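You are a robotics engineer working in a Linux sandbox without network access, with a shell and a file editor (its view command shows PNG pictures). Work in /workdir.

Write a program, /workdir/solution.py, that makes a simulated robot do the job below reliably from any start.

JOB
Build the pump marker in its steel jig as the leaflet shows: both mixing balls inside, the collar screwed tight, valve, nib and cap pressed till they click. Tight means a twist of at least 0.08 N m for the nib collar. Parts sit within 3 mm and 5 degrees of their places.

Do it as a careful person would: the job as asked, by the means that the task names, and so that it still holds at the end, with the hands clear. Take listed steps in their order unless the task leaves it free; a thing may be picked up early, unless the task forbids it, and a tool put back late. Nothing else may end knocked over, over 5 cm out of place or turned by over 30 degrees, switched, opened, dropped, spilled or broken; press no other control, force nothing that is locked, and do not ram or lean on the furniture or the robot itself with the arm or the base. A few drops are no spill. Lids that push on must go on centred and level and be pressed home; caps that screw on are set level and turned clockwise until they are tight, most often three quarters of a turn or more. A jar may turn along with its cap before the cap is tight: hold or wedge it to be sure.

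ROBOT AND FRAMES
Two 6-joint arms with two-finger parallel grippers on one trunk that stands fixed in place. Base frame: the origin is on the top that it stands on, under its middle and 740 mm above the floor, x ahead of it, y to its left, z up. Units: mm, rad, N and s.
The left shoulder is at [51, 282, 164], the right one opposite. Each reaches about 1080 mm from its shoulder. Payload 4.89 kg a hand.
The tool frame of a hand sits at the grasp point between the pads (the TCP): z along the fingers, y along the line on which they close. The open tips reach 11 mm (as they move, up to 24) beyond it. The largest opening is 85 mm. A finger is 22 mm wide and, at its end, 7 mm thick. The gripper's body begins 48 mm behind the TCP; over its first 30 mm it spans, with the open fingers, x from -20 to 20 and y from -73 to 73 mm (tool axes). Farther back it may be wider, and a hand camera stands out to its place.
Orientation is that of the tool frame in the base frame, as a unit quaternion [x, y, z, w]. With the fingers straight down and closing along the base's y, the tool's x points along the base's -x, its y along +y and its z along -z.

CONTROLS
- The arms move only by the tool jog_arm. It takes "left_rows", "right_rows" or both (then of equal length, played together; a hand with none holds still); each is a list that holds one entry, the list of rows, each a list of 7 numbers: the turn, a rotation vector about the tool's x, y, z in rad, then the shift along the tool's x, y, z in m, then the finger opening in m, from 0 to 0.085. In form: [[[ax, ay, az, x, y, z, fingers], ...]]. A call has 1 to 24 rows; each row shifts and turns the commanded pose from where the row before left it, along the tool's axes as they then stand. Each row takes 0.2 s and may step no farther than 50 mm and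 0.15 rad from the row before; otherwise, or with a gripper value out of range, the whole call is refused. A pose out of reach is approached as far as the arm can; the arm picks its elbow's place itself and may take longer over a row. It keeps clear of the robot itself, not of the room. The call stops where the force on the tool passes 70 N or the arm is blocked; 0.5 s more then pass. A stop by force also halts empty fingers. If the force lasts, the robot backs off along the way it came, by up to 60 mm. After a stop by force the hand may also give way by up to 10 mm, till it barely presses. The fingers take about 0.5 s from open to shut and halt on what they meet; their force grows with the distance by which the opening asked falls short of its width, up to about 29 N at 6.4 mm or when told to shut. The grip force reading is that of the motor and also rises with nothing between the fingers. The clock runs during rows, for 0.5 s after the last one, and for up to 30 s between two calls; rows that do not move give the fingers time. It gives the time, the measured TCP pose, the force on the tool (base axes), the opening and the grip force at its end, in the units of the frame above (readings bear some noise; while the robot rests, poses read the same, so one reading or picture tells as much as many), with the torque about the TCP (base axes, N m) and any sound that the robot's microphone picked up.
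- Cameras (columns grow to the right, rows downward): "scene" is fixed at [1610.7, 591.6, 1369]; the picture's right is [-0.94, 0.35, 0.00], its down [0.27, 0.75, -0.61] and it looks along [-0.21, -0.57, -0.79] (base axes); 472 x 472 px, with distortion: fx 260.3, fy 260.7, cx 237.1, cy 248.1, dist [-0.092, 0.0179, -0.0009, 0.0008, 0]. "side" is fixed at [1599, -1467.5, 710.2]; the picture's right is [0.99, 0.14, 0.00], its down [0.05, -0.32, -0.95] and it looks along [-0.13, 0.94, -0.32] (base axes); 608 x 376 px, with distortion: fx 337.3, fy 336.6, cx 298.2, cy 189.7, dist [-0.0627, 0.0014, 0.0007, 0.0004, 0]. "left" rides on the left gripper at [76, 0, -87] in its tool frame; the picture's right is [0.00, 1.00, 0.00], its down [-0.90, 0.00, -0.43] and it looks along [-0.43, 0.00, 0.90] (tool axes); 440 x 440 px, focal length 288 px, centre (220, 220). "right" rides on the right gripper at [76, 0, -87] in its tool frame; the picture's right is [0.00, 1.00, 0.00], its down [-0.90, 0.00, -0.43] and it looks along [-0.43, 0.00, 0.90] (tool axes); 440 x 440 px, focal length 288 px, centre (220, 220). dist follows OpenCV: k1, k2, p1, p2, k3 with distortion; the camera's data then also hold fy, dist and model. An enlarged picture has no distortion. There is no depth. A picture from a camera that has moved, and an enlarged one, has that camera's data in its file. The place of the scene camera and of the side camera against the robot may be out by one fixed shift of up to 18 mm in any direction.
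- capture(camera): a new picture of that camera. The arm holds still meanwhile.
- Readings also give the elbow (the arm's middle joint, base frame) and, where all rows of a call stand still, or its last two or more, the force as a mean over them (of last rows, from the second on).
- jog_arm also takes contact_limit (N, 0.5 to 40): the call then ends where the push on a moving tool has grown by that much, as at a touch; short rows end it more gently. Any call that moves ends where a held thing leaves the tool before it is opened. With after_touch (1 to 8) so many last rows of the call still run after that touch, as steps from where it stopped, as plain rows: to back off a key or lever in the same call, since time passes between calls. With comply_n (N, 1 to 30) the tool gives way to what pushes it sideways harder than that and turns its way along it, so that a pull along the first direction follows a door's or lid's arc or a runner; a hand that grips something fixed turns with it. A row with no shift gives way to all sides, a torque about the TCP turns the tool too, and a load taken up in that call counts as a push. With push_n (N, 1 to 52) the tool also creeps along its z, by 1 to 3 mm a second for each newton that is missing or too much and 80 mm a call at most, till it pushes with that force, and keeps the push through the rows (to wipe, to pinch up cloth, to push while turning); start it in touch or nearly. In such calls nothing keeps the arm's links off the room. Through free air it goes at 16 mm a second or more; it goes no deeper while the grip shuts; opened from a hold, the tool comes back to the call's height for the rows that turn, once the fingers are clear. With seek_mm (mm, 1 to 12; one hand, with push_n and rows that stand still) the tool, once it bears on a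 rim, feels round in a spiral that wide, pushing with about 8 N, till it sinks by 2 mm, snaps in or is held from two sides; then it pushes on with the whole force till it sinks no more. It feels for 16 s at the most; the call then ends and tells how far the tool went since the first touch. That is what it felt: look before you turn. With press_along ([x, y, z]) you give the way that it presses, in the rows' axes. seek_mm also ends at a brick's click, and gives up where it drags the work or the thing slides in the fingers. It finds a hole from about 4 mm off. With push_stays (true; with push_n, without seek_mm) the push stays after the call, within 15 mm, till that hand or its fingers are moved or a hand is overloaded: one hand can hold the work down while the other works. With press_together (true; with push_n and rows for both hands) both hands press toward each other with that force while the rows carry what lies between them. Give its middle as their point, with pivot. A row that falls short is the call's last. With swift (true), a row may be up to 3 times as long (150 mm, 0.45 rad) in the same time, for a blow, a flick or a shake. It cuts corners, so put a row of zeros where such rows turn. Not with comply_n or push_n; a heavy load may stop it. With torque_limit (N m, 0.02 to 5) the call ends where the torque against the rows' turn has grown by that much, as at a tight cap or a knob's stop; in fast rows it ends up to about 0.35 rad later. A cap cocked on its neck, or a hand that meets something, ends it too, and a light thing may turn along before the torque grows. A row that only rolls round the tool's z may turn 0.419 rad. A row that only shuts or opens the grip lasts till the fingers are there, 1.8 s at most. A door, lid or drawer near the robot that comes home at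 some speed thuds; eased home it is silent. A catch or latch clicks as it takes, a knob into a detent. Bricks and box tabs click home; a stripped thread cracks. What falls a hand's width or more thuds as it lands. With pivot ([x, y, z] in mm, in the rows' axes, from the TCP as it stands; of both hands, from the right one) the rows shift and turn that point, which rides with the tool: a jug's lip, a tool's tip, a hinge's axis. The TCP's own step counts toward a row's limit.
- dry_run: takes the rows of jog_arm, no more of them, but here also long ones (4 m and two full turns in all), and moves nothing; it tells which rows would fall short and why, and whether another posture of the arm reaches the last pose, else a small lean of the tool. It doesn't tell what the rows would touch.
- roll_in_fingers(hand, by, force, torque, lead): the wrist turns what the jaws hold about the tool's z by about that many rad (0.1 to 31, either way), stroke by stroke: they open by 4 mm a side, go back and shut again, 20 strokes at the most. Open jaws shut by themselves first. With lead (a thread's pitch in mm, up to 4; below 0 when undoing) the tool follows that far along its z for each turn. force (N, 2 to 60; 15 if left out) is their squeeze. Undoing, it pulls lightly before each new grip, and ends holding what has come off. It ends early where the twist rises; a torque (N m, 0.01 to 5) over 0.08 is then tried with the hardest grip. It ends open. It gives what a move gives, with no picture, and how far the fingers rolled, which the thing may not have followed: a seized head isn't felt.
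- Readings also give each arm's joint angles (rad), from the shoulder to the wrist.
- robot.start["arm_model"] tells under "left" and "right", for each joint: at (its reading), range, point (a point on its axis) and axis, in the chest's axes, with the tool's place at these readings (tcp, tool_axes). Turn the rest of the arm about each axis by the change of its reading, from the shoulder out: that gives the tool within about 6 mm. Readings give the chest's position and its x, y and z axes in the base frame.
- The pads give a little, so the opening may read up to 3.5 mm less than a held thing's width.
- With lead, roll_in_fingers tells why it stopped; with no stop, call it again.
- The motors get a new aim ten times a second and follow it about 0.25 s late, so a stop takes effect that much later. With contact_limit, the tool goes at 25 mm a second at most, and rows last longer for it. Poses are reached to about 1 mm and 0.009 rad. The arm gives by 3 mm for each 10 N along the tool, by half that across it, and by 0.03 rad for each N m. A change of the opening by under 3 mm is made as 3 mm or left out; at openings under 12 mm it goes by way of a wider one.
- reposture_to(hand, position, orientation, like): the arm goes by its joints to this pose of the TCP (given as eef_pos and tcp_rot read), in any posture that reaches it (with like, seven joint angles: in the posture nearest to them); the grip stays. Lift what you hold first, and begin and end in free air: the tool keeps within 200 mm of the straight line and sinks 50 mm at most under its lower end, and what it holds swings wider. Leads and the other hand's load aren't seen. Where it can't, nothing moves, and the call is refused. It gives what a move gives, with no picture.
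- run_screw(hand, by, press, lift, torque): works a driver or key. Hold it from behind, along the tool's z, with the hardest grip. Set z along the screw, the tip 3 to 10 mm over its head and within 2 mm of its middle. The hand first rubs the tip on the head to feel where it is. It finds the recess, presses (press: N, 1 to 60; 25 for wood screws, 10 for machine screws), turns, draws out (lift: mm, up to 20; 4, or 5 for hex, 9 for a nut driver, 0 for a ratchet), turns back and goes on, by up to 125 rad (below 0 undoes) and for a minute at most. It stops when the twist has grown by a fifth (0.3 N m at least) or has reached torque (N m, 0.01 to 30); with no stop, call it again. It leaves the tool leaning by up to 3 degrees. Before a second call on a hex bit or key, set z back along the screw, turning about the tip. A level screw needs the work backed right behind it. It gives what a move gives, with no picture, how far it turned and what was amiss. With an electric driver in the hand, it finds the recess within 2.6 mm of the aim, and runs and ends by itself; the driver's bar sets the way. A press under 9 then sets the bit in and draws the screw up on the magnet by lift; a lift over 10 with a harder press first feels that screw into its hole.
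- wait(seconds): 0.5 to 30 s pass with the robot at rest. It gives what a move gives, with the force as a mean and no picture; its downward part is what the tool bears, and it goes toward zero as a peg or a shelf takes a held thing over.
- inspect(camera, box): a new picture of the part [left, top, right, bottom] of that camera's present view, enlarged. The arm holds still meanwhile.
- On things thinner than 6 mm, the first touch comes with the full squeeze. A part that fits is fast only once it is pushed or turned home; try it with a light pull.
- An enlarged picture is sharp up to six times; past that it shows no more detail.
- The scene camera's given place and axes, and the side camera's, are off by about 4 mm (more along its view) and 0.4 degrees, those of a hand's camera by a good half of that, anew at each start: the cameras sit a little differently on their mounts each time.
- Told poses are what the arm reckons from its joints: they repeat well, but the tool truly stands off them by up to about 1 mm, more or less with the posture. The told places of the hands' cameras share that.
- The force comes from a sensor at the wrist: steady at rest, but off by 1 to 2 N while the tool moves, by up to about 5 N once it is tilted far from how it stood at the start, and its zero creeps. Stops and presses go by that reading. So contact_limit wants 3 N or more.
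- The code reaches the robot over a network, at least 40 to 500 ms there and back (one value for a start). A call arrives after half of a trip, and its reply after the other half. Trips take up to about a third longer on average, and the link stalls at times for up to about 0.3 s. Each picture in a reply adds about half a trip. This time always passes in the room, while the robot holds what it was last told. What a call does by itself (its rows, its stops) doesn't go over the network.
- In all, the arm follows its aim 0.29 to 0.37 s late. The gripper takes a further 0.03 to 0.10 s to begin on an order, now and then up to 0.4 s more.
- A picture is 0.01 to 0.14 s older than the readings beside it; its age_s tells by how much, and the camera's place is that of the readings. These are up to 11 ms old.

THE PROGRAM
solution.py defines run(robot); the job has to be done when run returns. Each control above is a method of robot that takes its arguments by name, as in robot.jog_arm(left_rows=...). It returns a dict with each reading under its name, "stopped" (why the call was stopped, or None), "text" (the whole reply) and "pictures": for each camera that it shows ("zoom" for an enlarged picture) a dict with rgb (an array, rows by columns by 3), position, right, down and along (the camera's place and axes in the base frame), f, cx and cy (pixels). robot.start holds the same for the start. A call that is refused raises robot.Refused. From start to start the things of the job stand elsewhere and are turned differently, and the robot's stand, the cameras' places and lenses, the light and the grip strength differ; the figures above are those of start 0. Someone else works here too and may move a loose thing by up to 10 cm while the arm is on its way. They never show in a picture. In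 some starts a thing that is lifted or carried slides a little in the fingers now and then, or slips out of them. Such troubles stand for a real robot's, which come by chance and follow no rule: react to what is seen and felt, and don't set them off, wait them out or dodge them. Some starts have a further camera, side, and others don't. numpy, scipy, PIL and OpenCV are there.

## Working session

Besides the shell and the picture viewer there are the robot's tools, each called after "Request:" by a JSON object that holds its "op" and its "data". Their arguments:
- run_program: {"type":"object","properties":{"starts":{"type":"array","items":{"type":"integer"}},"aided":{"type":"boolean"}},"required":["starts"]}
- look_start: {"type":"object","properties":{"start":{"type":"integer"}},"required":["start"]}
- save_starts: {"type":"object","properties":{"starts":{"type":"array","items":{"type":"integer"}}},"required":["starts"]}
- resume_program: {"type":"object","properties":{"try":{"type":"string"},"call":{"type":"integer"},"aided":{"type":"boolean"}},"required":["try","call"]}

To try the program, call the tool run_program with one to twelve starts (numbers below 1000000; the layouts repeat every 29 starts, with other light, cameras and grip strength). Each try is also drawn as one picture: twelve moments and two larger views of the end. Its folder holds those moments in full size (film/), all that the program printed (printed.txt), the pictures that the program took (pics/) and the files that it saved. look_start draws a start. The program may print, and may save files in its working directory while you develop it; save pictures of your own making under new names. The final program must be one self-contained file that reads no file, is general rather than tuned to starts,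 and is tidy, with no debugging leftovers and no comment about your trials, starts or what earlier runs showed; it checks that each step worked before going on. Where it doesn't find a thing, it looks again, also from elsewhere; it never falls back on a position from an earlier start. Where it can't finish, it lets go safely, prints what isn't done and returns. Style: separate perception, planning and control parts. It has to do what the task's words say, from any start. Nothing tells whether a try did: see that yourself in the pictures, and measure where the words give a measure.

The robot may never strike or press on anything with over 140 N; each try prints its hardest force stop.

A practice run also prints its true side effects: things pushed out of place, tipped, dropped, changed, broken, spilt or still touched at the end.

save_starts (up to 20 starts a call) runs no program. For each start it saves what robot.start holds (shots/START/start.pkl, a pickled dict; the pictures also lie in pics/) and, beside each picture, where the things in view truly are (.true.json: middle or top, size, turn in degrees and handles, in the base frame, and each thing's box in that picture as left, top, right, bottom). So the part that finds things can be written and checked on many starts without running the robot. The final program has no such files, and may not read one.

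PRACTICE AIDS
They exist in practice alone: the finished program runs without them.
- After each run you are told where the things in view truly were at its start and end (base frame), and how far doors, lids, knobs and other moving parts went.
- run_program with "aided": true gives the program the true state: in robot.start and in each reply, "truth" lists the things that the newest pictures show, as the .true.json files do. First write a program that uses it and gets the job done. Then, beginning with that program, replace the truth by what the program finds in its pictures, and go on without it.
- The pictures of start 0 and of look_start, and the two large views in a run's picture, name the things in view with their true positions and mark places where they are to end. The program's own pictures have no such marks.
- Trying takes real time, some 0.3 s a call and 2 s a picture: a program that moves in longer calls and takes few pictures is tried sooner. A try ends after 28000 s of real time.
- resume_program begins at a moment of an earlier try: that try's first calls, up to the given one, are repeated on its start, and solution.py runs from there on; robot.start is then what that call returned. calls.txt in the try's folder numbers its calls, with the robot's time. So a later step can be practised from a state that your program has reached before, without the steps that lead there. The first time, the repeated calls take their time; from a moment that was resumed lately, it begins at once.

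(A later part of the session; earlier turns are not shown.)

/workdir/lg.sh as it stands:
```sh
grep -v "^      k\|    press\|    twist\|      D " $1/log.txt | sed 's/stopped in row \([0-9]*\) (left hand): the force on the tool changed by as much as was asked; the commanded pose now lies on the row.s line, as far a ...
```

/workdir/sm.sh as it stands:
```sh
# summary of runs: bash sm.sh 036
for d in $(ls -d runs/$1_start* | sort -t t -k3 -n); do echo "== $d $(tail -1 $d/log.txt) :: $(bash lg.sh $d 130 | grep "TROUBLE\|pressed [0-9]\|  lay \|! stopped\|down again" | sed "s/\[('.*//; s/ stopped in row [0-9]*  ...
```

Request:
{"op": "run_program", "data": {"starts": [324,325,326,327,328,329,330,331,332,333,334,335]}}

```text
start 324: the program ran to its end; ended at 1662 s after 678 calls; force stops 0; side effects: none; picture: runs/072_start324/film.png
truly, at the start (base frame, mm): steel marker jig middle [522.0, -71.0, 15.0], turned -168.0 degrees; marker barrel middle [395.0, -12.0, 14.0], turned 164.0 degrees; mixing ball middle [473.0, 167.0, 14.0], turned -17.0 degrees; mixing ball middle [527.0, 152.0, 14.0], turned 75.0 degrees; nib collar middle [547.0, 200.0, 23.0], turned -114.0 degrees; felt nib middle [412.0, 249.0, 8.0], turned -30.0 degrees; pump marker cap middle [461.0, 241.0, 22.0], turned 95.0 degrees; pump marker leaflet middle [261.0, -40.0, 133.0], turned 89.0 degrees; marker parts board middle [490.0, 135.0, 8.0], turned 90.0 degrees
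truly, at the end (base frame, mm): steel marker jig middle [522.0, -71.0, 15.0], turned -169.0 degrees; marker barrel middle [522.0, -71.0, 56.0], turned -169.0 degrees; nib collar middle [522.0, -71.0, 114.0], turned 15.0 degrees; felt nib middle [522.0, -71.0, 137.0], turned -51.0 degrees; pump marker cap middle [522.0, -71.0, 135.0], turned 104.0 degrees; pump marker leaflet middle [261.0, -40.0, 133.0], turned 89.0 degrees; marker parts board middle [490.0, 135.0, 8.0], turned 90.0 degrees
truly, parts that move: first print browser page turns from -55 (shut) to 55 (open) degrees: -44 at the start, -44 to -44 on the way, -44 at the end
The marker is built.

start 325: the program ran to its end; ended at 749 s after 385 calls; force stops 0; side effects: none; picture: runs/072_start325/film.png
truly, at the start (base frame, mm): steel marker jig middle [535.0, -46.0, 15.0], turned -95.0 degrees; marker barrel middle [487.0, 64.0, 58.0], turned -82.0 degrees; mixing ball middle [481.0, 235.0, 14.0], turned -139.0 degrees; mixing ball middle [526.0, 244.0, 14.0], turned 31.0 degrees; pump valve middle [513.0, 163.0, 19.0], turned -171.0 degrees; nib collar middle [461.0, 129.0, 23.0], turned 3.0 degrees; felt nib middle [436.0, 273.0, 8.0], turned -94.0 degrees; pump marker cap middle [315.0, 240.0, 16.0], turned 155.0 degrees; pump marker leaflet middle [253.0, -122.0, 133.0], turned 85.0 degrees; marker parts board middle [525.0, 150.0, 8.0], turned 107.0 degrees; first print browser page middle [237.0, 642.0, 553.0], turned to -44.0 degrees (shut -55.0, open 55.0)
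truly, at the end (base frame, mm): steel marker jig middle [535.0, -46.0, 15.0], turned -95.0 degrees; marker barrel middle [535.0, -46.0, 56.0], turned -156.0 degrees; pump valve middle [535.0, -46.0, 104.0], turned 92.0 degrees; nib collar middle [535.0, -46.0, 114.0], turned -172.0 degrees; felt nib middle [535.0, -46.0, 137.0], turned -180.0 degrees; pump marker cap middle [535.0, -46.0, 135.0], turned 139.0 degrees; marker parts board middle [525.0, 150.0, 8.0], turned 107.0 degrees; pump marker leaflet middle [253.0, -122.0, 133.0], turned 85.0 degrees
truly, parts that move: first print browser page turns from -55 (shut) to 55 (open) degrees: -44 at the start, -44 to -44 on the way, -44 at the end
The marker is built.

start 326: the program ran to its end; ended at 749 s after 358 calls; force stops 0; side effects: none; picture: runs/072_start326/film.png
truly, at the start (base frame, mm): steel marker jig middle [547.0, -68.0, 15.0], turned 104.0 degrees; marker barrel middle [488.0, 129.0, 58.0], turned -166.0 degrees; mixing ball middle [403.0, 151.0, 6.0], turned 2.0 degrees; mixing ball middle [550.0, 206.0, 14.0], turned -54.0 degrees; pump valve middle [509.0, 197.0, 19.0], turned -36.0 degrees; nib collar middle [395.0, 246.0, 18.0], turned 143.0 degrees; felt nib middle [577.0, 279.0, 12.0], turned -18.0 degrees; pump marker cap middle [510.0, 258.0, 24.0], turned -171.0 degrees; pump marker leaflet middle [248.0, -108.0, 133.0], turned 77.0 degrees; marker parts board middle [490.0, 185.0, 8.0], turned 90.0 degrees
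truly, at the end (base frame, mm): steel marker jig middle [547.0, -68.0, 15.0], turned 104.0 degrees; marker barrel middle [547.0, -68.0, 56.0], turned 104.0 degrees; nib collar middle [547.0, -68.0, 114.0], turned 47.0 degrees; felt nib middle [547.0, -68.0, 137.0], turned 2.0 degrees; pump marker cap middle [547.0, -68.0, 135.0], turned 112.0 degrees; pump marker leaflet middle [248.0, -108.0, 133.0], turned 77.0 degrees; marker parts board middle [490.0, 185.0, 8.0], turned 90.0 degrees
The marker is built.

start 327: the program ran to its end; ended at 919 s after 432 calls; force stops 0; side effects: none; picture: runs/072_start327/film.png
truly, at the start (base frame, mm): steel marker jig middle [489.0, -88.0, 15.0], turned 68.0 degrees; marker barrel middle [332.0, 323.0, 14.0], turned 7.0 degrees; mixing ball middle [461.0, 103.0, 14.0], turned -107.0 degrees; mixing ball middle [437.0, 185.0, 14.0], turned 64.0 degrees; pump valve middle [533.0, 393.0, 11.0], turned -36.0 degrees; nib collar middle [392.0, 50.0, 23.0], turned 28.0 degrees; felt nib middle [352.0, 176.0, 11.0], turned 163.0 degrees; pump marker cap middle [410.0, 115.0, 24.0], turned 127.0 degrees; marker parts board middle [440.0, 135.0, 8.0], turned 90.0 degrees; pump marker leaflet middle [206.0, -43.0, 133.0], turned 86.0 degrees
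truly, at the end (base frame, mm): steel marker jig middle [489.0, -88.0, 15.0], turned 68.0 degrees; marker barrel middle [489.0, -88.0, 56.0], turned -114.0 degrees; pump valve middle [489.0, -88.0, 104.0], turned -75.0 degrees; nib collar middle [489.0, -88.0, 114.0], turned 37.0 degrees; felt nib middle [489.0, -88.0, 137.0], turned 72.0 degrees; pump marker cap middle [489.0, -88.0, 135.0], turned 34.0 degrees; pump marker leaflet middle [206.0, -43.0, 133.0], turned 86.0 degrees; marker parts board middle [440.0, 135.0, 8.0], turned 90.0 degrees
truly, parts that move: first print browser page turns from -55 (shut) to 55 (open) degrees: -44 at the start, -44 to -44 on the way, -44 at the end
The marker is built.

start 328: the program ran to its end; ended at 809 s after 419 calls; force stops 0; side effects: mk collar on the floor; picture: runs/072_start328/film.png
truly, at the start (base frame, mm): steel marker jig middle [423.0, -92.0, 15.0], turned -100.0 degrees; marker barrel middle [517.0, 168.0, 58.0], turned -77.0 degrees; mixing ball middle [522.0, 98.0, 14.0], turned -45.0 degrees; pump valve middle [604.0, 209.0, 11.0], turned 93.0 degrees; nib collar middle [574.0, 67.0, 19.0], turned -23.0 degrees; felt nib middle [504.0, 221.0, 16.0], turned -112.0 degrees; pump marker cap middle [332.0, 253.0, 16.0], turned -11.0 degrees; marker parts board middle [491.0, 137.0, 8.0], turned 91.0 degrees; pump marker leaflet middle [239.0, -102.0, 133.0], turned 88.0 degrees
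truly, at the end (base frame, mm): steel marker jig middle [423.0, -92.0, 15.0], turned -100.0 degrees; marker barrel middle [423.0, -92.0, 56.0], turned -100.0 degrees; pump valve middle [423.0, -92.0, 104.0], turned -167.0 degrees; nib collar middle [559.0, 549.0, -725.0], turned 100.0 degrees; felt nib middle [504.0, 221.0, 16.0], turned -114.0 degrees; pump marker cap middle [332.0, 253.0, 16.0], turned -11.0 degrees; pump marker leaflet middle [239.0, -102.0, 133.0], turned 88.0 degrees
truly, parts that move: first print browser page turns from -55 (shut) to 55 (open) degrees: -44 at the start, -44 to -44 on the way, -44 at the end
Stopped, because the collar is not to be seen. Not done: collar screwed tight, nib pressed in, cap pressed on.

start 329: the program ran to its end; ended at 758 s after 340 calls; force stops 0; side effects: none; picture: runs/072_start329/film.png
truly, at the start (base frame, mm): steel marker jig middle [507.0, -55.0, 15.0], turned 117.0 degrees; marker barrel middle [618.0, 152.0, 14.0], turned 84.0 degrees; mixing ball middle [454.0, 120.0, 14.0], turned -28.0 degrees; mixing ball middle [482.0, 193.0, 14.0], turned 11.0 degrees; pump valve middle [402.0, 289.0, 11.0], turned -88.0 degrees; nib collar middle [387.0, 162.0, 15.0], turned -179.0 degrees; felt nib middle [545.0, 260.0, 16.0], turned 8.0 degrees; pump marker cap middle [372.0, 253.0, 16.0], turned 117.0 degrees; marker parts board middle [483.0, 173.0, 8.0], turned 92.0 degrees; pump marker leaflet middle [258.0, -42.0, 133.0], turned 85.0 degrees
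truly, at the end (base frame, mm): steel marker jig middle [507.0, -55.0, 15.0], turned 117.0 degrees; marker barrel middle [507.0, -55.0, 56.0], turned -123.0 degrees; mixing ball middle [512.0, -52.0, 16.0], turned -111.0 degrees; mixing ball middle [503.0, -57.0, 22.0], turned -66.0 degrees; pump valve middle [507.0, -55.0, 104.0], turned 132.0 degrees; nib collar middle [507.0, -55.0, 114.0], turned -64.0 degrees; felt nib middle [507.0, -55.0, 137.0], turned 32.0 degrees; pump marker cap middle [507.0, -55.0, 135.0], turned -66.0 degrees; pump marker leaflet middle [258.0, -42.0, 133.0], turned 85.0 degrees; marker parts board middle [483.0, 173.0, 8.0], turned 92.0 degrees
The marker is built.

start 330: the program ran to its end; ended at 884 s after 352 calls; force stops 0; side effects: none; picture: runs/072_start330/film.png
truly, at the start (base frame, mm): steel marker jig middle [529.0, -88.0, 15.0], turned 48.0 degrees; marker barrel middle [495.0, 87.0, 58.0], turned 147.0 degrees; mixing ball middle [546.0, 195.0, 14.0], turned -72.0 degrees; mixing ball middle [420.0, 224.0, 14.0], turned 67.0 degrees; pump valve middle [402.0, 59.0, 11.0], turned 108.0 degrees; nib collar middle [493.0, 209.0, 23.0], turned 165.0 degrees; felt nib middle [543.0, 266.0, 8.0], turned 134.0 degrees; pump marker cap middle [399.0, 137.0, 20.0], turned -117.0 degrees; marker parts board middle [490.0, 135.0, 8.0], turned 90.0 degrees
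truly, at the end (base frame, mm): steel marker jig middle [529.0, -88.0, 15.0], turned 47.0 degrees; marker barrel middle [529.0, -88.0, 56.0], turned 107.0 degrees; mixing ball middle [533.0, -92.0, 16.0], turned -150.0 degrees; mixing ball middle [525.0, -85.0, 22.0], turned 179.0 degrees; pump valve middle [529.0, -88.0, 104.0], turned 20.0 degrees; nib collar middle [529.0, -88.0, 114.0], turned 39.0 degrees; felt nib middle [529.0, -88.0, 137.0], turned -137.0 degrees; pump marker cap middle [529.0, -88.0, 135.0], turned 74.0 degrees; pump marker leaflet middle [248.0, -82.0, 133.0], turned 87.0 degrees; marker parts board middle [490.0, 135.0, 8.0], turned 90.0 degrees
The marker is built.

start 331: the program ran to its end; ended at 919 s after 395 calls; force stops 0; side effects: none; picture: runs/072_start331/film.png
truly, at the start (base frame, mm): steel marker jig middle [394.0, -78.0, 15.0], turned 56.0 degrees; marker barrel middle [394.0, 65.0, 58.0], turned 86.0 degrees; mixing ball middle [515.0, 192.0, 14.0], turned -119.0 degrees; pump valve middle [507.0, 85.0, 19.0], turned -72.0 degrees; nib collar middle [508.0, 313.0, 15.0], turned 13.0 degrees; felt nib middle [385.0, 264.0, 8.0], turned -68.0 degrees; pump marker cap middle [348.0, 218.0, 20.0], turned 102.0 degrees; marker parts board middle [439.0, 127.0, 8.0], turned 86.0 degrees; pump marker leaflet middle [204.0, -112.0, 133.0], turned 91.0 degrees
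truly, at the end (base frame, mm): steel marker jig middle [394.0, -78.0, 15.0], turned 56.0 degrees; marker barrel middle [394.0, -78.0, 56.0], turned 55.0 degrees; mixing ball middle [389.0, -80.0, 22.0], turned 140.0 degrees; pump valve middle [394.0, -78.0, 104.0], turned -122.0 degrees; nib collar middle [394.0, -78.0, 114.0], turned 39.0 degrees; felt nib middle [394.0, -78.0, 137.0], turned -164.0 degrees; pump marker cap middle [394.0, -78.0, 135.0], turned 24.0 degrees; pump marker leaflet middle [200.0, -112.0, 133.0], turned 92.0 degrees; marker parts board middle [439.0, 127.0, 8.0], turned 86.0 degrees
The marker is built.

start 332: the program ran to its end; ended at 836 s after 426 calls; force stops 0; side effects: none; picture: runs/072_start332/film.png
truly, at the start (base frame, mm): steel marker jig middle [484.0, -75.0, 15.0], turned -10.0 degrees; marker barrel middle [329.0, 116.0, 14.0], turned -138.0 degrees; mixing ball middle [468.0, 57.0, 14.0], turned -57.0 degrees; mixing ball middle [433.0, 160.0, 14.0], turned -76.0 degrees; pump valve middle [513.0, 184.0, 19.0], turned -8.0 degrees; nib collar middle [423.0, 188.0, 23.0], turned -128.0 degrees; felt nib middle [523.0, 235.0, 8.0], turned 146.0 degrees; pump marker cap middle [366.0, 222.0, 15.0], turned 167.0 degrees; marker parts board middle [454.0, 128.0, 8.0], turned 82.0 degrees
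truly, at the end (base frame, mm): steel marker jig middle [484.0, -75.0, 15.0], turned -10.0 degrees; marker barrel middle [484.0, -75.0, 56.0], turned -12.0 degrees; pump valve middle [484.0, -75.0, 104.0], turned -110.0 degrees; nib collar middle [484.0, -75.0, 114.0], turned -19.0 degrees; felt nib middle [484.0, -75.0, 137.0], turned 36.0 degrees; pump marker cap middle [484.0, -75.0, 135.0], turned 76.0 degrees; marker parts board middle [454.0, 128.0, 8.0], turned 82.0 degrees; pump marker leaflet middle [192.0, -67.0, 133.0], turned 91.0 degrees
The marker is built.

start 333: the program ran to its end; ended at 610 s after 312 calls; force stops 0; side effects: none; picture: runs/072_start333/film.png
truly, at the start (base frame, mm): steel marker jig middle [458.0, -47.0, 15.0], turned -78.0 degrees; marker barrel middle [454.0, 168.0, 58.0], turned -22.0 degrees; mixing ball middle [471.0, 121.0, 14.0], turned -4.0 degrees; mixing ball middle [365.0, 105.0, 14.0], turned -30.0 degrees; pump valve middle [450.0, 65.0, 19.0], turned -107.0 degrees; nib collar middle [398.0, 156.0, 23.0], turned 127.0 degrees; felt nib middle [504.0, 184.0, 16.0], turned 35.0 degrees; pump marker cap middle [393.0, 248.0, 20.0], turned 26.0 degrees; marker parts board middle [440.0, 135.0, 8.0], turned 90.0 degrees; pump marker leaflet middle [191.0, -78.0, 133.0], turned 86.0 degrees
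truly, at the end (base frame, mm): steel marker jig middle [458.0, -47.0, 15.0], turned -78.0 degrees; marker barrel middle [458.0, -47.0, 56.0], turned -78.0 degrees; mixing ball middle [460.0, -42.0, 16.0], turned -77.0 degrees; mixing ball middle [457.0, -52.0, 22.0], turned 107.0 degrees; pump valve middle [458.0, -47.0, 104.0], turned -169.0 degrees; nib collar middle [458.0, -47.0, 114.0], turned 138.0 degrees; felt nib middle [458.0, -47.0, 137.0], turned 22.0 degrees; pump marker cap middle [458.0, -47.0, 135.0], turned 33.0 degrees; pump marker leaflet middle [191.0, -78.0, 133.0], turned 86.0 degrees; marker parts board middle [440.0, 135.0, 8.0], turned 90.0 degrees
The marker is built.

start 334: the program ran to its end; ended at 698 s after 333 calls; force stops 0; side effects: none; picture: runs/072_start334/film.png
truly, at the start (base frame, mm): steel marker jig middle [477.0, -107.0, 15.0], turned 65.0 degrees; marker barrel middle [481.0, 240.0, 58.0], turned -102.0 degrees; mixing ball middle [433.0, 176.0, 14.0], turned 68.0 degrees; mixing ball middle [341.0, 350.0, 6.0], turned -97.0 degrees; pump valve middle [544.0, 102.0, 11.0], turned -100.0 degrees; nib collar middle [398.0, 53.0, 23.0], turned -76.0 degrees; felt nib middle [477.0, 295.0, 8.0], turned 52.0 degrees; pump marker cap middle [468.0, 66.0, 23.0], turned 98.0 degrees; marker parts board middle [436.0, 147.0, 8.0], turned 100.0 degrees; pump marker leaflet middle [189.0, -85.0, 133.0], turned 93.0 degrees
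truly, at the end (base frame, mm): steel marker jig middle [477.0, -107.0, 15.0], turned 65.0 degrees; marker barrel middle [477.0, -107.0, 56.0], turned -175.0 degrees; mixing ball middle [477.0, -102.0, 22.0], turned 159.0 degrees; pump valve middle [477.0, -107.0, 104.0], turned 113.0 degrees; nib collar middle [477.0, -107.0, 114.0], turned 4.0 degrees; felt nib middle [477.0, -107.0, 137.0], turned 47.0 degrees; pump marker cap middle [477.0, -107.0, 135.0], turned 140.0 degrees; pump marker leaflet middle [189.0, -85.0, 133.0], turned 93.0 degrees; marker parts board middle [436.0, 147.0, 8.0], turned 101.0 degrees
The marker is built.

start 335: the program ran to its end; ended at 702 s after 353 calls; force stops 0; side effects: none; picture: runs/072_start335/film.png
truly, at the start (base frame, mm): steel marker jig middle [510.0, -99.0, 15.0], turned -25.0 degrees; marker barrel middle [486.0, 55.0, 58.0], turned -171.0 degrees; mixing ball middle [575.0, 155.0, 14.0], turned 43.0 degrees; mixing ball middle [536.0, 127.0, 14.0], turned -158.0 degrees; pump valve middle [616.0, 181.0, 19.0], turned -147.0 degrees; nib collar middle [621.0, 241.0, 18.0], turned 41.0 degrees; felt nib middle [570.0, 218.0, 16.0], turned -104.0 degrees; pump marker cap middle [487.0, 210.0, 23.0], turned -97.0 degrees; marker parts board middle [546.0, 122.0, 8.0], turned 88.0 degrees; pump marker leaflet middle [304.0, -25.0, 133.0], turned 88.0 degrees
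truly, at the end (base frame, mm): steel marker jig middle [510.0, -99.0, 15.0], turned -25.0 degrees; marker barrel middle [510.0, -99.0, 56.0], turned 154.0 degrees; mixing ball middle [515.0, -99.0, 16.0], turned -57.0 degrees; mixing ball middle [505.0, -100.0, 22.0], turned 112.0 degrees; pump valve middle [510.0, -99.0, 104.0], turned 113.0 degrees; nib collar middle [510.0, -99.0, 114.0], turned 44.0 degrees; felt nib middle [510.0, -99.0, 137.0], turned 40.0 degrees; pump marker cap middle [510.0, -99.0, 135.0], turned 80.0 degrees; pump marker leaflet middle [304.0, -25.0, 133.0], turned 88.0 degrees; marker parts board middle [546.0, 122.0, 8.0], turned 88.0 degrees
The marker is built.
```

```bash
cd /workdir && bash sm.sh 072 200; bash lg.sh runs/072_start328 200 | grep -v "fit \|others" | sed -n '/STEP collar/,$p' | head -50
```

```text
== runs/072_start324 END 1662.2 1934 :: P92.64 snap 14.5|lay|TROUBLE the nib is no longer where it was |lay|P119.68 snap 18.4|TROUBLE the jig is not to be seen |lay|TROUBLE the jig is not to be seen |P109.95 snap 26.9|
== runs/072_start325 END 749.0 930 :: P92.9 snap 18.8|    ! the held thing left the tool|TROUBLE the collar slipped out of the fingers |TROUBLE the collar is no longer where it was |P120.46 snap 19.4|P109.77 snap 29.5|
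== runs/072_start326 END 748.7 925 :: P92.43 snap 12.7|P120.04 snap 18.6|    ! the held thing left the tool|TROUBLE the cap slipped out of the fingers |P109.55 snap 26.8|
== runs/072_start327 END 918.5 1104 :: lay|TROUBLE there is no free way for the arm |P93.03 snap 18.6|lay|    ! the held thing left the tool|TROUBLE the nib slipped out of the fingers |lay|P119.95 snap 19.3|P109.7 snap 18.8|
== runs/072_start328 END 808.5 915 :: lay|    ! the held thing left the tool|TROUBLE the valve slipped out of the fingers |P92.98 snap 21.2|TROUBLE the collar is not to be seen |TROUBLE the collar is not to be seen |TROUBLE the collar is 
== runs/072_start329 END 757.8 953 :: P93.56 snap 23.6|P121.02 snap 18.7|again 111.82|P110.83 snap 21.8|
== runs/072_start330 END 884.0 1095 :: P92.53 snap 25.4|P120.35 snap 18.3|lay|P109.38 snap 27.0|
== runs/072_start331 END 918.8 1082 :: TROUBLE the fingers missed the ball |TROUBLE the hand met something on its way to the ball |P92.76 snap 17.1|P120.04 snap 17.7|P109.94 snap 25.6|
== runs/072_start332 END 835.9 1041 :: TROUBLE the barrel sits badly in the fingers |lay|P93.0 snap 19.2|P120.42 snap 19.1|    ! the held thing left the tool|TROUBLE the cap slipped out of the fingers |P109.92 snap 27.9|
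== runs/072_start333 END 610.4 760 :: P93.19 snap 16.6|P120.29 snap 17.7|P109.95 snap 22.8|
== runs/072_start334 END 697.5 851 :: P92.96 snap 11.6|P120.48 snap 19.2|P109.87 snap 20.6|
== runs/072_start335 END 702.1 889 :: lay|P92.75 snap 20.4|P120.36 snap 18.7|P110.01 snap 26.1|
STEP collar screwed tight 506.9 607
 survey 9 [('board', [491.0, 137.0, 0.0], 0.92), ('leaflet', [334.0, -105.0, 0.0], 0.93), ('jig', [423.0, -92.0, 15.0], 0.0), ('barrel', [423.0, -92.0, 56.0], 0.54), ('valve', [423.0, -92.0, 104.0], 0
 survey 15 [('board', [491.0, 137.0, 0.0], 0.93), ('leaflet', [334.0, -105.0, 0.0], 0.93), ('jig', [423.0, -92.0, 15.0], 0.0), ('barrel', [423.0, -92.0, 56.0], 0.54), ('valve', [423.0, -92.0, 104.0], 
 survey 23 [('board', [491.0, 137.0, 0.0], 0.93), ('leaflet', [334.0, -105.0, 0.0], 0.92), ('jig', [423.0, -92.0, 15.0], 0.0), ('barrel', [423.0, -92.0, 56.0], 0.54), ('valve', [423.0, -92.0, 104.0], 
 close collar 2 [80.12, 358.0, 12.13] -> [80.07, 359.6, 9.45] [-0.91, -0.41, -0.05] 0.08 0.02
TROUBLE the collar is not to be seen 
 survey 9 [('board', [491.0, 137.0, 0.0], 0.92), ('leaflet', [334.0, -105.0, 0.0], 0.93), ('jig', [423.0, -92.0, 15.0], 0.0), ('barrel', [423.0, -92.0, 56.0], 0.54), ('valve', [423.0, -92.0, 104.0], 0
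 survey 15 [('board', [491.0, 137.0, 0.0], 0.92), ('leaflet', [334.0, -105.0, 0.0], 0.93), ('jig', [423.0, -92.0, 15.0], 0.0), ('barrel', [423.0, -92.0, 56.0], 0.54), ('valve', [423.0, -92.0, 104.0], 
 close collar 2 [110.53, 373.72, 16.66] -> [105.0, 374.91, 16.14] [0.67, 0.65, -0.35] 0.07 0.0
 survey 23 [('board', [491.0, 137.0, 0.0], 0.92), ('leaflet', [334.0, -105.0, 0.0], 0.93), ('jig', [423.0, -92.0, 15.0], 0.0), ('barrel', [423.0, -92.0, 56.0], 0.54), ('valve', [423.0, -92.0, 104.0], 
 close collar 2 [87.91, 361.81, 12.81] -> [87.84, 364.82, 10.63] [0.92, 0.4, -0.08] 0.07 0.0
TROUBLE the collar is not to be seen 
 survey 9 [('board', [491.0, 137.0, 0.0], 0.92), ('leaflet', [334.0, -105.0, 0.0], 0.93), ('jig', [423.0, -92.0, 15.0], 0.0), ('barrel', [423.0, -92.0, 56.0], 0.54), ('valve', [423.0, -92.0, 104.0], 0
 survey 15 [('board', [491.0, 137.0, 0.0], 0.93), ('leaflet', [334.0, -105.0, 0.0], 0.93), ('jig', [423.0, -92.0, 15.0], 0.0), ('barrel', [423.0, -92.0, 56.0], 0.54), ('valve', [423.0, -92.0, 104.0], 
 close collar 2 [110.57, 374.62, 16.11] -> [110.72, 378.09, 17.12] [0.76, 0.63, 0.16] 0.07 0.0
 survey 23 [('board', [491.0, 137.0, 0.0], 0.93), ('leaflet', [334.0, -105.0, 0.0], 0.92), ('jig', [423.0, -92.0, 15.0], 0.0), ('barrel', [423.0, -92.0, 56.0], 0.54), ('valve', [423.0, -92.0, 104.0], 
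 close collar 2 [93.25, 362.12, 16.29] -> [92.55, 365.36, 13.02] [0.94, 0.29, 0.2] 0.09 0.01
TROUBLE the collar is not to be seen 
END 808.5 915
```

View /workdir/runs/072_start328/film.png

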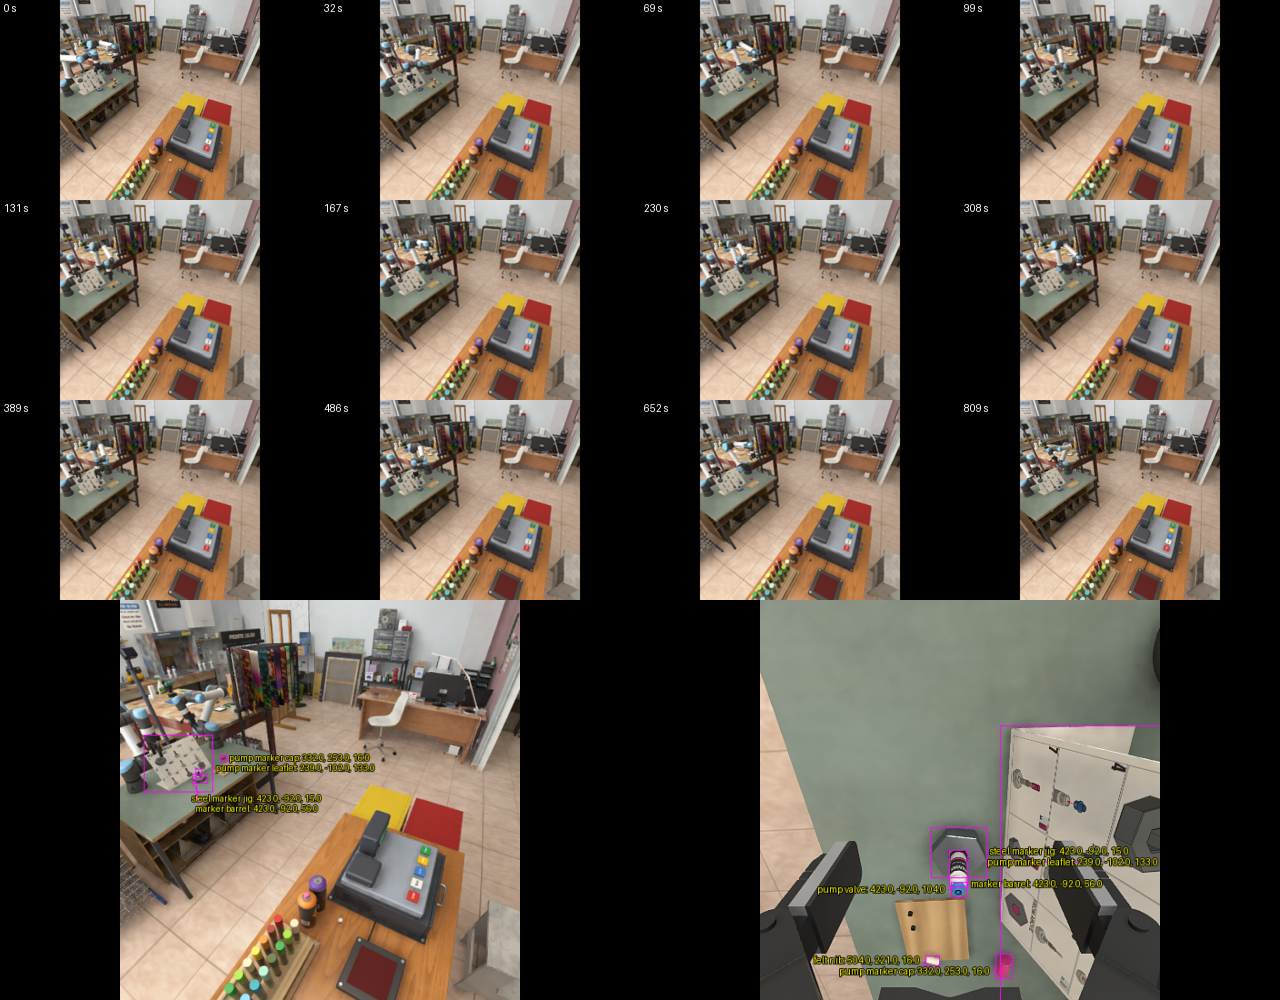

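```bash
cd /workdir && bash lg.sh runs/072_start328 330 | grep -v "fit \|others" | sed -n '1,/STEP collar/p' | head -90; cat trace.py; grep -n "def teeters" -A28 src/*.py
```

```text
 survey 9 [('board', [491.0, 134.0, 0.0], 0.89), ('leaflet', [334.0, -114.0, 0.0], 0.93), ('jig', [423.0, -95.0, 15.0], 0.0), ('barrel', [517.0, 165.0, 58.0], 0.35), ('cap', [333.0, 251.0, 13.0], 0.56), ('valve', [605.0, 206.0, 11.0], 0.44), ('collar', [574.0, 64.0, 19.0], 0.39), ('nib', [505.0, 219.0, 14.0], 0.52), ('ball', [52
 calib 6 [1.68, 0.4, -2.58] [-1.47, 2.6, -2.67] [422.82, -92.38, 15.0] 0.59
 survey 9 [('board', [491.0, 137.0, 0.0], 0.9), ('leaflet', [335.0, -105.0, 0.0], 0.93), ('jig', [423.0, -92.0, 15.0], 0.0), ('barrel', [517.0, 168.0, 58.0], 0.43), ('cap', [332.0, 253.0, 16.0], 0.68), ('valve', [604.0, 209.0, 11.0], 0.53), ('collar', [574.0, 66.0, 19.0], 0.47), ('nib', [504.0, 221.0, 17.0], 0.65), ('ball', [522
STEP barrel in the jig 44.5 90
 close barrel 3 [516.8, 168.1, 57.53] -> [516.53, 168.1, 57.53] [-0.0, -0.0, 1.0] 0.71 0.71
  take barrel [516.47, 168.05, 93.6] [0.0, 0.0, -1.0] [-0.96, 0.29, -0.0] 28.3 46.3 False
   track [0.16, -0.25, 0.0] 0.53 0.71
   track [0.11, 0.0, 0.0] 0.62 0.71
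   track [-0.21, -0.06, 0.0] 0.58 0.71
  lift [[517.0, 168.0, 134.0], [422.0, -92.0, 134.0]]
  watch [2.63, -0.37, 1.97] 0.15 0.39
   line [-0.17, 1.26] 69.12 [-0.08, -0.35] 
   line [0.25, 0.53] 35.77 [-0.33, 0.13] 
    ! touch [] [422.67, -91.96, 91.53] [0.1, -0.1, 0.2] 27.9
   down True [-0.32, 0.24, 6.26] [0.1, -0.1, 0.2] 
  top barrel [-0.09, 0.35, 6.23] [-0.13, -0.16] 0.54 
STEP first ball in the barrel 104.1 161
 close ball 3 [521.82, 96.31, 14.0] -> [521.45, 98.0, 13.74] [-0.0, 0.0, 1.0] 0.62 0.62
  take ball [521.45, 98.0, 35.0] [0.0, -0.0, -1.0] [-0.87, -0.5, 0.0] 12.0 24.0 False
   track [0.13, 0.0, 0.0] 0.58 0.62
    ! None ['heard: thud'] [521.3, 97.87, 60.77] [0.3, 0.6, 0.3] 23.7
   track [-0.2, -0.33, 0.0] 0.7 0.62
   track [0.29, 0.05, 0.0] 0.84 0.62
  lift [[521.0, 98.0, 60.0], [462.0, -17.0, 60.0]]
  watch [-0.14, -0.01, 1.03] 0.05 0.39
   line [-0.52, 0.34] 144.33 [-0.41, 0.01] 
   line [-0.44, 0.5] 110.91 [-0.39, 0.12] 
   down False [-0.36, -0.36, 104.21] [-0.2, 0.2, -0.1] 
    ! None ['heard: thud'] [422.53, -93.04, 130.66] [-0.1, -0.1, -0.3] 29.7
   glints [1.7200000286102295] [0.07]
  ball heard: thud 1
STEP second ball in the barrel 161.9 219
 survey 9 [('board', [491.0, 137.0, 0.0], 0.92), ('leaflet', [334.0, -105.0, 0.0], 0.93), ('jig', [423.0, -93.0, 15.0], 0.0), ('barrel', [423.0, -93.0, 56.0], 0.54), ('cap', [332.0, 253.0, 16.0], 0.7), ('valve', [604.0, 209.0, 11.0], 0.55), ('nib', [504.0, 220.0, 17.0], 0.68)]
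 survey 15 [('board', [491.0, 137.0, 0.0], 0.93), ('leaflet', [334.0, -105.0, 0.0], 0.93), ('jig', [423.0, -93.0, 15.0], 0.0), ('barrel', [423.0, -93.0, 56.0], 0.54), ('cap', [332.0, 253.0, 15.0], 0.64), ('valve', [604.0, 209.0, 11.0], 0.51), ('nib', [504.0, 220.0, 17.0], 0.65), ('ball', [245.0, 181.0, 6.0], 0.59)]
 close ball 3 [244.54, 181.18, 6.0] -> [246.19, 183.46, 5.89] [-0.0, 0.0, 1.0] 0.63 0.63
  take ball [246.19, 183.46, 27.0] [0.0, -0.0, -1.0] [-0.5, 0.87, -0.0] 12.0 30.0 False
   track [-0.04, -0.16, 0.0] 0.67 0.63
   track [0.09, -0.0, 0.0] 0.65 0.63
   track [-0.4, 0.08, 0.0] 0.61 0.63
  lift [[246.0, 183.0, 87.0]]
  watch [-0.07, -0.12, -0.49] 0.23 0.39
   line [1.09, -1.03] 146.21 [-0.41, 0.46] 
   line [0.93, -0.14] 112.48 [-0.17, 0.03] 
   line [0.85, -0.07] 111.47 [-0.15, 0.09] 
   down False [0.53, 0.23, 103.36] [0.2, 0.4, -0.3] 
    ! None ['heard: thud'] [422.9, -92.41, 130.66] [-0.2, 0.2, 0.2] 29.7
   glints [1.690000057220459, 1.8799999952316284] [3.93, 4.91]
  ball heard: thud 2
STEP valve pressed in 266.3 335
 close valve 3 [604.23, 208.9, 11.2] -> [604.18, 209.0, 11.57] [0.0, 0.0, -1.0] 0.59 0.29
  take valve [620.13, 213.26, 23.27] [-0.84, -0.22, -0.5] [-0.48, -0.13, 0.87] 24.2 42.2 False
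   track [0.01, 0.18, 0.0] 0.69 0.59
   track [-0.01, 0.01, 0.0] 0.68 0.59
   track [0.1, -0.29, 0.0] 0.68 0.59
  lift [[620.0, 213.0, 48.0], [597.0, -24.0, 48.0]]
  lay [597.56, -28.42, 25.67] [-0.72, -0.0, -0.69]
    ! touch [] [597.75, -28.43, 27.93] [-0.5, 1.3, -0.8] 22.8
 close valve 3 [581.24, -28.32, 15.02] -> [579.41, -26.48, 11.57] [-0.96, -0.03, 0.28] 0.66 0.44
  take valve [554.33, -27.14, 28.5] [0.48, 0.01, -0.88] [-0.88, -0.02, -0.48] 14.9 32.9 False
   track [-0.18, -0.26, 0.0] 0.76 0.66
   track [0.14, -0.04, 0.0] 0.79 0.66
   track [-0.6, 0.15, 0.0] 0.8 0.66
  lift [[554.0, -27.0, 88.0], [489.0, -55.0, 88.0]]
  watch [0.15, 0.11, 0.42] 0.1 0.43
    ! stopped in row 11 (left hand): the held thing left the tool; the commanded pose is now the measured one ['heard: thud'] [480.37, -61.77, 178.08] [0.2, -0.2, 0.5] 0.0
TROUBLE the valve slipped out of the fingers 
  watch [2.66, -0.33, 3.0] 0.46 0.37
 survey 9 [('board', [491.0, 137.0, 0.0], 0.93), ('leaflet', [331.0, -112.0, 0.0], 0.93), ('jig', [423.0, -92.0, 15.0], 0.0), ('barrel', [423.0, -92.0, 56.0], 0.54), ('cap', [332.0, 253.0, 16.0], 0.69), ('valve', [543.0, -14.0, 12.0], 0.43), ('nib', [504.0, 220.0, 17.0], 0.68)]
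 close valve 3 [543.34, -13.5, 12.15] -> [543.39, -13.92, 12.3] [0.44, 0.76, -0.48] 0.67 0.37
  take valve [550.97, -0.92, 27.42] [-0.24, -0.42, -0.88] [0.44, 0.76, -0.48] 24.2 42.2 False
   track [-0.25, -0.17, 0.0] 0.6 0.67
   track [-0.17, 0.2, 0.0] 0.62 0.67
   track [0.45, 0.36, 0.0] 0.64 0.67
  lift [[551.0, -1.0, 67.0], [491.0, -40.0, 67.0]]
  watch [0.05, -0.02, 0.01] 0.01 0.37
   line [-0.17, 0.36] 145.05 [0.43, 0.14] 
   line [0.14, 0.44] 111.41 [0.18, 0.04] 
    ! touch [] [439.99, -79.69, 119.69] [-1.4, 2.5, -1.6] 24.3
   down True [-0.1, 0.19, 101.93] [-1.4, 2.5, -1.6] 
   wedge 101.99 [-1.6, 2.7, 3.8] 
   wedge 100.86 [-1.5, 2.2, 7.1] 
   wedge 99.29 [-1.5, 2.4, 4.8] 
  top valve [-0.08, 0.24, 99.79] [-0.84, 0.09] 0.58 
    ! touch [] [422.28, -92.34, 145.74] [-0.1, 0.9, 0.5] 0.0
    ! None ['heard: snap'] [422.98, -93.14, 139.14] [-1.9, 1.1, 17.7] 0.0
  pressed 92.98 92.8 heard: snap 21.2
STEP collar screwed tight 506.9 607
# trace.py run x y z radius [first last] : crops round a point from every picture that shows it
import sys,glob,json,cv2,numpy as np
d=sys.argv[1]; P=np.array(list(map(float,sys.argv[2:5]))); R=float(sys.argv[5]); lo,hi=(int(sys.argv[6]),int(sys.argv[7])) if len(sys.argv)>7 else (0,9999); ims=[]
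for f in sorted(glob.glob(d+'/pics/*.json')):
    if 'true' in f: continue
    n=int(f.split('/')[-1].split('_')[0])
    if not lo<=n<=hi: continue
    c=json.load(open(f)); c=c.get('camera',c) if isinstance(c.get('camera'),dict) else c
    q=P-np.array(c['position']); x,y,z=(q@np.array(c[k]) for k in ('right','down','along'))
    if z<50: continue
    im=cv2.imread(f[:-5]+'.png'); u,v=c['cx']+c['f']*x/z,c['cy']+c['f']*y/z
    if not(5<u<im.shape[1]-5 and 5<v<im.shape[0]-5): continue
    s=50/(c['f']*R/z); im=cv2.warpAffine(im,np.array([[s,0,50-s*u],[0,s,50-s*v]]),(100,100)); cv2.putText(im,str(n),(1,10),0,.38,(0,255,255),1); ims.append(im)
while len(ims)%12: ims.append(np.zeros((100,100,3),np.uint8))
cv2.imwrite('v/a.png',np.vstack([np.hstack(ims[k:k+12]) for k in range(0,len(ims),12)])); print(len(ims))
src/47_regrasp.py:3:def teeters(part, board):
src/47_regrasp.py-4-    """Whether a part lies so near the board's edge that it may roll off, and far, once the board is stirred."""
src/47_regrasp.py-5-    if part.shape not in (NIB, CAP) or abs(part.axis[2]) > 0.1 or part.position[2] < part.shape.radius + BOARD_TOP / 2:
src/47_regrasp.py-6-        return False
src/47_regrasp.py-7-    rolled = part.position + np.outer((-7, 7), np.cross(part.axis, UP))
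src/47_regrasp.py-8-    return not ground_level(board, rolled).all()
src/47_regrasp.py-9-
src/47_regrasp.py-10-
src/47_regrasp.py-11-def free_spots(world):
src/47_regrasp.py-12-    """Two level places on or round the board, the roomier first."""
src/47_regrasp.py-13-    board = world.one(BOARD)
src/47_regrasp.py-14-    x, y = np.meshgrid(np.arange(-60, 106, 15.0), np.arange(-240, 181, 15.0))
src/47_regrasp.py-15-    spots = np.c_[x.ravel(), y.ravel(), np.zeros(x.size)] + board.position
src/47_regrasp.py-16-    spots[:, 2] = ground_level(board, spots)
src/47_regrasp.py-17-    corner = BOARD.corners[2, :2]
src/47_regrasp.py-18-    room = 1.3 * np.abs(box_distance(carry(inverse(board.pose), spots)[:, :2], -corner, corner))
src/47_regrasp.py-19-    for thing in world.things:
src/47_regrasp.py-20-        if thing is not board:
src/47_regrasp.py-21-            tall = thing.shape is LEAFLET or thing.position[2] > 45
src/47_regrasp.py-22-            room = np.minimum(room, thing.distance(spots + 10 * UP) * (0.55 if tall else 1))
src/47_regrasp.py-23-    room = np.minimum(room, 85) - 0.06 * np.linalg.norm(spots - board.position - [20, -20, 0], axis=1)
src/47_regrasp.py-24-    room -= [30 * world.brushes_leaflet(downward(spot + [0, 30, 0])) for spot in spots]
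src/47_regrasp.py-25-    first, *others = spots[np.argsort(-room)]
src/47_regrasp.py-26-    return first, next(spot for spot in others if np.linalg.norm(spot - first) > 60)
src/47_regrasp.py-27-
src/47_regrasp.py-28-
src/47_regrasp.py-29-def rests_at(shape, spot, tilts):
src/47_regrasp.py-30-    """Goals that put a shape down at this spot at these tilts, pointing in various directions."""
src/47_regrasp.py-31-    return [Goal(frame(rotation, spot - UP * (shape.skin(1.5)[0] @ rotation.T)[:, 2].min()), 2.0)
```

```bash
cd /workdir && bash lg.sh runs/072_start324 260 | grep -v "fit \|others" | sed -n '/STEP nib/,$p' | head -150
```

```text
STEP nib pressed in 541.6 650
 close nib 3 [412.22, 249.16, 9.93] -> [412.15, 249.24, 8.14] [0.87, -0.49, -0.0] 0.74 0.21
 close cap 3 [460.27, 241.17, 22.5] -> [464.79, 241.38, 21.77] [-0.16, 0.94, -0.3] 0.68 0.07
  take nib [405.22, 253.19, 28.53] [-0.0, 0.0, -1.0] [-0.87, 0.49, 0.0] 16 34 False
   track [-0.5, 0.15, 0.0] 0.75 0.74
   track [-0.35, -0.12, 0.0] 0.7 0.74
   track [-0.15, 0.04, 0.0] 0.6 0.74
  lift [[404.0, 253.0, 89.0], [572.0, 305.0, 89.0]]
  lay [572.29, 300.4, 26.83] [-0.0, 0.0, -1.0]
    ! touch [] [572.93, 299.99, 28.42] [1.4, -0.3, 1.1] 13.5
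 close nib 3 [580.43, 299.97, 9.53] -> [579.89, 300.04, 2.84] [-0.87, -0.01, 0.48] 0.2 0.05
 survey 9 [('board', [490.0, 136.0, 0.0], 0.94), ('leaflet', [354.0, -38.0, 0.0], 0.9), ('jig', [522.0, -71.0, 15.0], 0.0), ('barrel', [522.0, -71.0, 56.0], 0.51), ('valve', [522.0, -71.0, 104.0], 0.54), ('collar', [522.0, -71.0, 114.0], 0.53), ('cap', [465.0,
 close nib 3 [580.58, 291.01, 8.03] -> [581.78, 290.48, 8.06] [1.0, -0.01, -0.01] 0.72 0.22
  take nib [606.64, 290.33, 23.87] [-0.87, 0.01, -0.49] [-0.49, 0.0, 0.87] 16 34 False
   track [0.24, 0.23, 0.0] 0.86 0.72
   track [-0.4, 0.25, 0.0] 0.02 0.72
TROUBLE the nib is no longer where it was 
 survey 9 [('board', [490.0, 135.0, 0.0], 0.94), ('leaflet', [354.0, -38.0, 0.0], 0.9), ('jig', [522.0, -71.0, 15.0], 0.0), ('barrel', [522.0, -71.0, 56.0], 0.51), ('valve', [522.0, -71.0, 104.0], 0.54), ('collar', [522.0, -71.0, 114.0], 0.53), ('cap', [465.0,
 close nib 3 [648.61, 358.91, 7.38] -> [649.8, 358.1, 8.42] [1.0, 0.04, -0.0] 0.79 0.25
  take nib [650.09, 352.01, 27.71] [-0.01, 0.3, -0.96] [-0.04, 0.95, 0.3] 32.0 50.0 False
   track [0.04, -0.21, 0.0] 0.8 0.79
   track [0.02, -0.12, 0.0] 0.76 0.79
   track [-0.24, 0.11, 0.0] 0.84 0.79
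  lift [[650.0, 352.0, 53.0], [578.0, 294.0, 53.0]]
  lay [579.98, 300.18, 28.09] [-0.0, 0.0, -1.0]
    ! touch [] [580.48, 300.3, 28.53] [0.9, -0.2, 1.1] 27.3
 close nib 3 [580.42, 300.63, 8.4] -> [580.46, 302.41, 7.72] [1.0, -0.0, -0.01] 0.59 0.13
  take nib [598.82, 302.34, 28.11] [-0.27, 0.0, -0.96] [-0.96, 0.0, 0.27] 16 34 False
   track [0.01, -0.09, 0.0] 0.82 0.59
   track [-0.06, -0.12, 0.0] 0.77 0.59
   track [-0.06, -0.07, 0.0] 0.7 0.59
  lift [[599.0, 302.0, 68.0], [557.0, 44.0, 68.0]]
  watch [-0.26, -0.06, 0.42] 0.01 0.41
   line [0.27, -0.45] 177.11 [-0.04, 0.13] 
   line [0.2, -0.29] 143.02 [-0.01, 0.08] 
   down False [-0.09, -0.62, 121.28] [0.1, 0.0, 3.9] 
  top nib [-0.44, -0.12, 122.24] [0.08, -0.44] 0.82 
    ! touch [] [521.46, -70.77, 177.24] [0.3, -0.3, 1.7] 0.0
    ! None ['heard: snap'] [521.96, -71.27, 175.34] [-0.2, 0.6, 15.5] 0.0
  pressed 119.68 120.8 heard: snap 18.4
STEP cap pressed on 920.3 1035
 close cap 3 [464.76, 241.21, 22.42] -> [464.68, 241.5, 21.93] [-0.16, 0.94, -0.31] 0.6 0.06
  take cap [458.44, 249.89, 37.76] [0.33, -0.48, -0.81] [-0.07, 0.84, -0.53] 30.8 37.8 False
   track [-0.2, 0.22, 0.0] 0.68 0.6
   track [-0.21, 0.09, 0.0] 0.66 0.6
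   track [0.03, -0.25, 0.0] 0.65 0.6
  lift [[458.0, 250.0, 63.0], [497.0, 37.0, 63.0]]
  watch [-0.23, -0.27, -1.82] 0.32 0.31
  watch [0.23, -2.13, -6.22] 0.53 0.32
 survey 9 [('board', [490.0, 135.0, 0.0], 0.97), ('leaflet', [355.0, -42.0, 0.0], 0.9), ('jig', [522.0, -71.0, 15.0], 0.0), ('barrel', [522.0, -71.0, 56.0], 0.51), ('valve', [522.0, -71.0, 104.0], 0.54), ('collar', [522.0, -71.0, 114.0], 0.53), ('nib', [522.0,
  watch [0.47, -2.15, -6.2] 0.46 0.32
 survey 15 [('board', [490.0, 135.0, 0.0], 0.96), ('leaflet', [356.0, -42.0, 0.0], 0.9), ('jig', [522.0, -71.0, 15.0], 0.0), ('barrel', [522.0, -71.0, 56.0], 0.51), ('valve', [522.0, -71.0, 104.0], 0.54), ('collar', [522.0, -71.0, 114.0], 0.53), ('nib', [522.0
  watch [0.37, -2.18, -6.18] 0.53 0.31
 survey 23 [('board', [490.0, 135.0, 0.0], 0.96), ('leaflet', [357.0, -42.0, 0.0], 0.89), ('jig', [522.0, -71.0, 15.0], 0.0), ('barrel', [522.0, -71.0, 56.0], 0.51), ('valve', [522.0, -71.0, 104.0], 0.54), ('collar', [522.0, -71.0, 114.0], 0.53), ('nib', [522.
  watch [0.38, -2.16, -6.2] 0.48 0.32
TROUBLE the jig is not to be seen 
  lay [500.51, 300.2, 33.51] [0.26, 0.0, -0.97]
    ! touch [] [500.37, 300.37, 34.33] [1.0, -0.8, 0.6] 30.9
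    lag 2.33 0.01 [1.1, 0.0, 0.0]
    lag 2.05 0.01 [0.3, 0.2, 0.1]
  watch [0.44, -2.17, -6.09] 0.45 0.33
 survey 9 [('board', [490.0, 135.0, 0.0], 0.96), ('leaflet', [354.0, -42.0, 0.0], 0.9), ('jig', [522.0, -71.0, 15.0], 0.0), ('barrel', [522.0, -71.0, 56.0], 0.51), ('valve', [522.0, -71.0, 104.0], 0.54), ('collar', [522.0, -71.0, 114.0], 0.53), ('nib', [522.0,
  watch [0.33, -2.16, -6.16] 0.51 0.31
 survey 15 [('board', [490.0, 135.0, 0.0], 0.96), ('leaflet', [355.0, -42.0, 0.0], 0.9), ('jig', [522.0, -71.0, 15.0], 0.0), ('barrel', [522.0, -71.0, 56.0], 0.51), ('valve', [522.0, -71.0, 104.0], 0.54), ('collar', [522.0, -71.0, 114.0], 0.53), ('nib', [522.0
  watch [0.52, -2.28, -6.1] 0.52 0.32
 survey 23 [('board', [490.0, 135.0, 0.0], 0.96), ('leaflet', [356.0, -42.0, 0.0], 0.89), ('jig', [522.0, -71.0, 15.0], 0.0), ('barrel', [522.0, -71.0, 56.0], 0.51), ('valve', [522.0, -71.0, 104.0], 0.54), ('collar', [522.0, -71.0, 114.0], 0.53), ('nib', [522.
  watch [0.26, -2.13, -6.11] 0.55 0.32
TROUBLE the jig is not to be seen 
 close cap 3 [504.31, 313.33, 15.8] -> [504.13, 313.14, 15.53] [-1.0, -0.01, 0.01] 0.68 0.12
  take cap [496.59, 313.03, 28.72] [0.49, 0.01, -0.87] [-0.87, -0.01, -0.49] 30.8 48.8 False
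   track [0.11, 0.09, 0.0] 0.7 0.68
   track [-0.03, -0.15, 0.0] 0.7 0.68
   track [0.12, -0.15, 0.0] 0.65 0.68
  lift [[497.0, 313.0, 89.0], [509.0, 47.0, 89.0]]
  watch [0.28, -2.16, -5.99] 0.59 0.32
  watch [0.35, -2.1, -6.18] 0.45 0.32
 survey 9 [('board', [490.0, 135.0, 0.0], 0.96), ('leaflet', [354.0, -42.0, 0.0], 0.9), ('jig', [522.0, -71.0, 15.0], 0.0), ('barrel', [522.0, -71.0, 56.0], 0.51), ('valve', [522.0, -71.0, 104.0], 0.54), ('collar', [522.0, -71.0, 114.0], 0.53), ('nib', [522.0,
  watch [0.16, -2.25, -6.08] 0.58 0.31
 survey 15 [('board', [490.0, 135.0, 0.0], 0.96), ('leaflet', [355.0, -42.0, 0.0], 0.9), ('jig', [522.0, -71.0, 15.0], 0.0), ('barrel', [522.0, -71.0, 56.0], 0.51), ('valve', [522.0, -71.0, 104.0], 0.54), ('collar', [522.0, -71.0, 114.0], 0.53), ('nib', [522.0
  watch [0.29, -2.22, -6.15] 0.57 0.32
 survey 23 [('board', [490.0, 135.0, 0.0], 0.96), ('leaflet', [356.0, -42.0, 0.0], 0.89), ('jig', [522.0, -71.0, 15.0], 0.0), ('barrel', [522.0, -71.0, 56.0], 0.51), ('valve', [522.0, -71.0, 104.0], 0.54), ('collar', [522.0, -71.0, 114.0], 0.53), ('nib', [522.
  watch [0.29, -2.28, -6.28] 0.49 0.33
   line [-0.86, -0.51] 193.36 [-0.19, -0.15] 
   line [-0.39, 0.44] 158.55 [-0.28, -0.16] 
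    ! touch [] [534.11, -64.41, 142.62] [-0.9, -0.8, 2.1] 30.0
   down True [0.29, 0.07, 111.8] [-0.9, -0.8, 2.1] 
  top cap [0.03, 0.22, 112.37] [-0.09, -0.05] 0.65 
    ! touch [] [523.27, -70.16, 183.41] [0.5, -0.2, 1.1] 0.0
    ! None ['heard: snap'] [523.27, -70.56, 181.61] [-1.1, 1.3, 25.9] 0.0
  pressed 109.95 110.5 heard: snap 26.9
END 1662.2 1934
```

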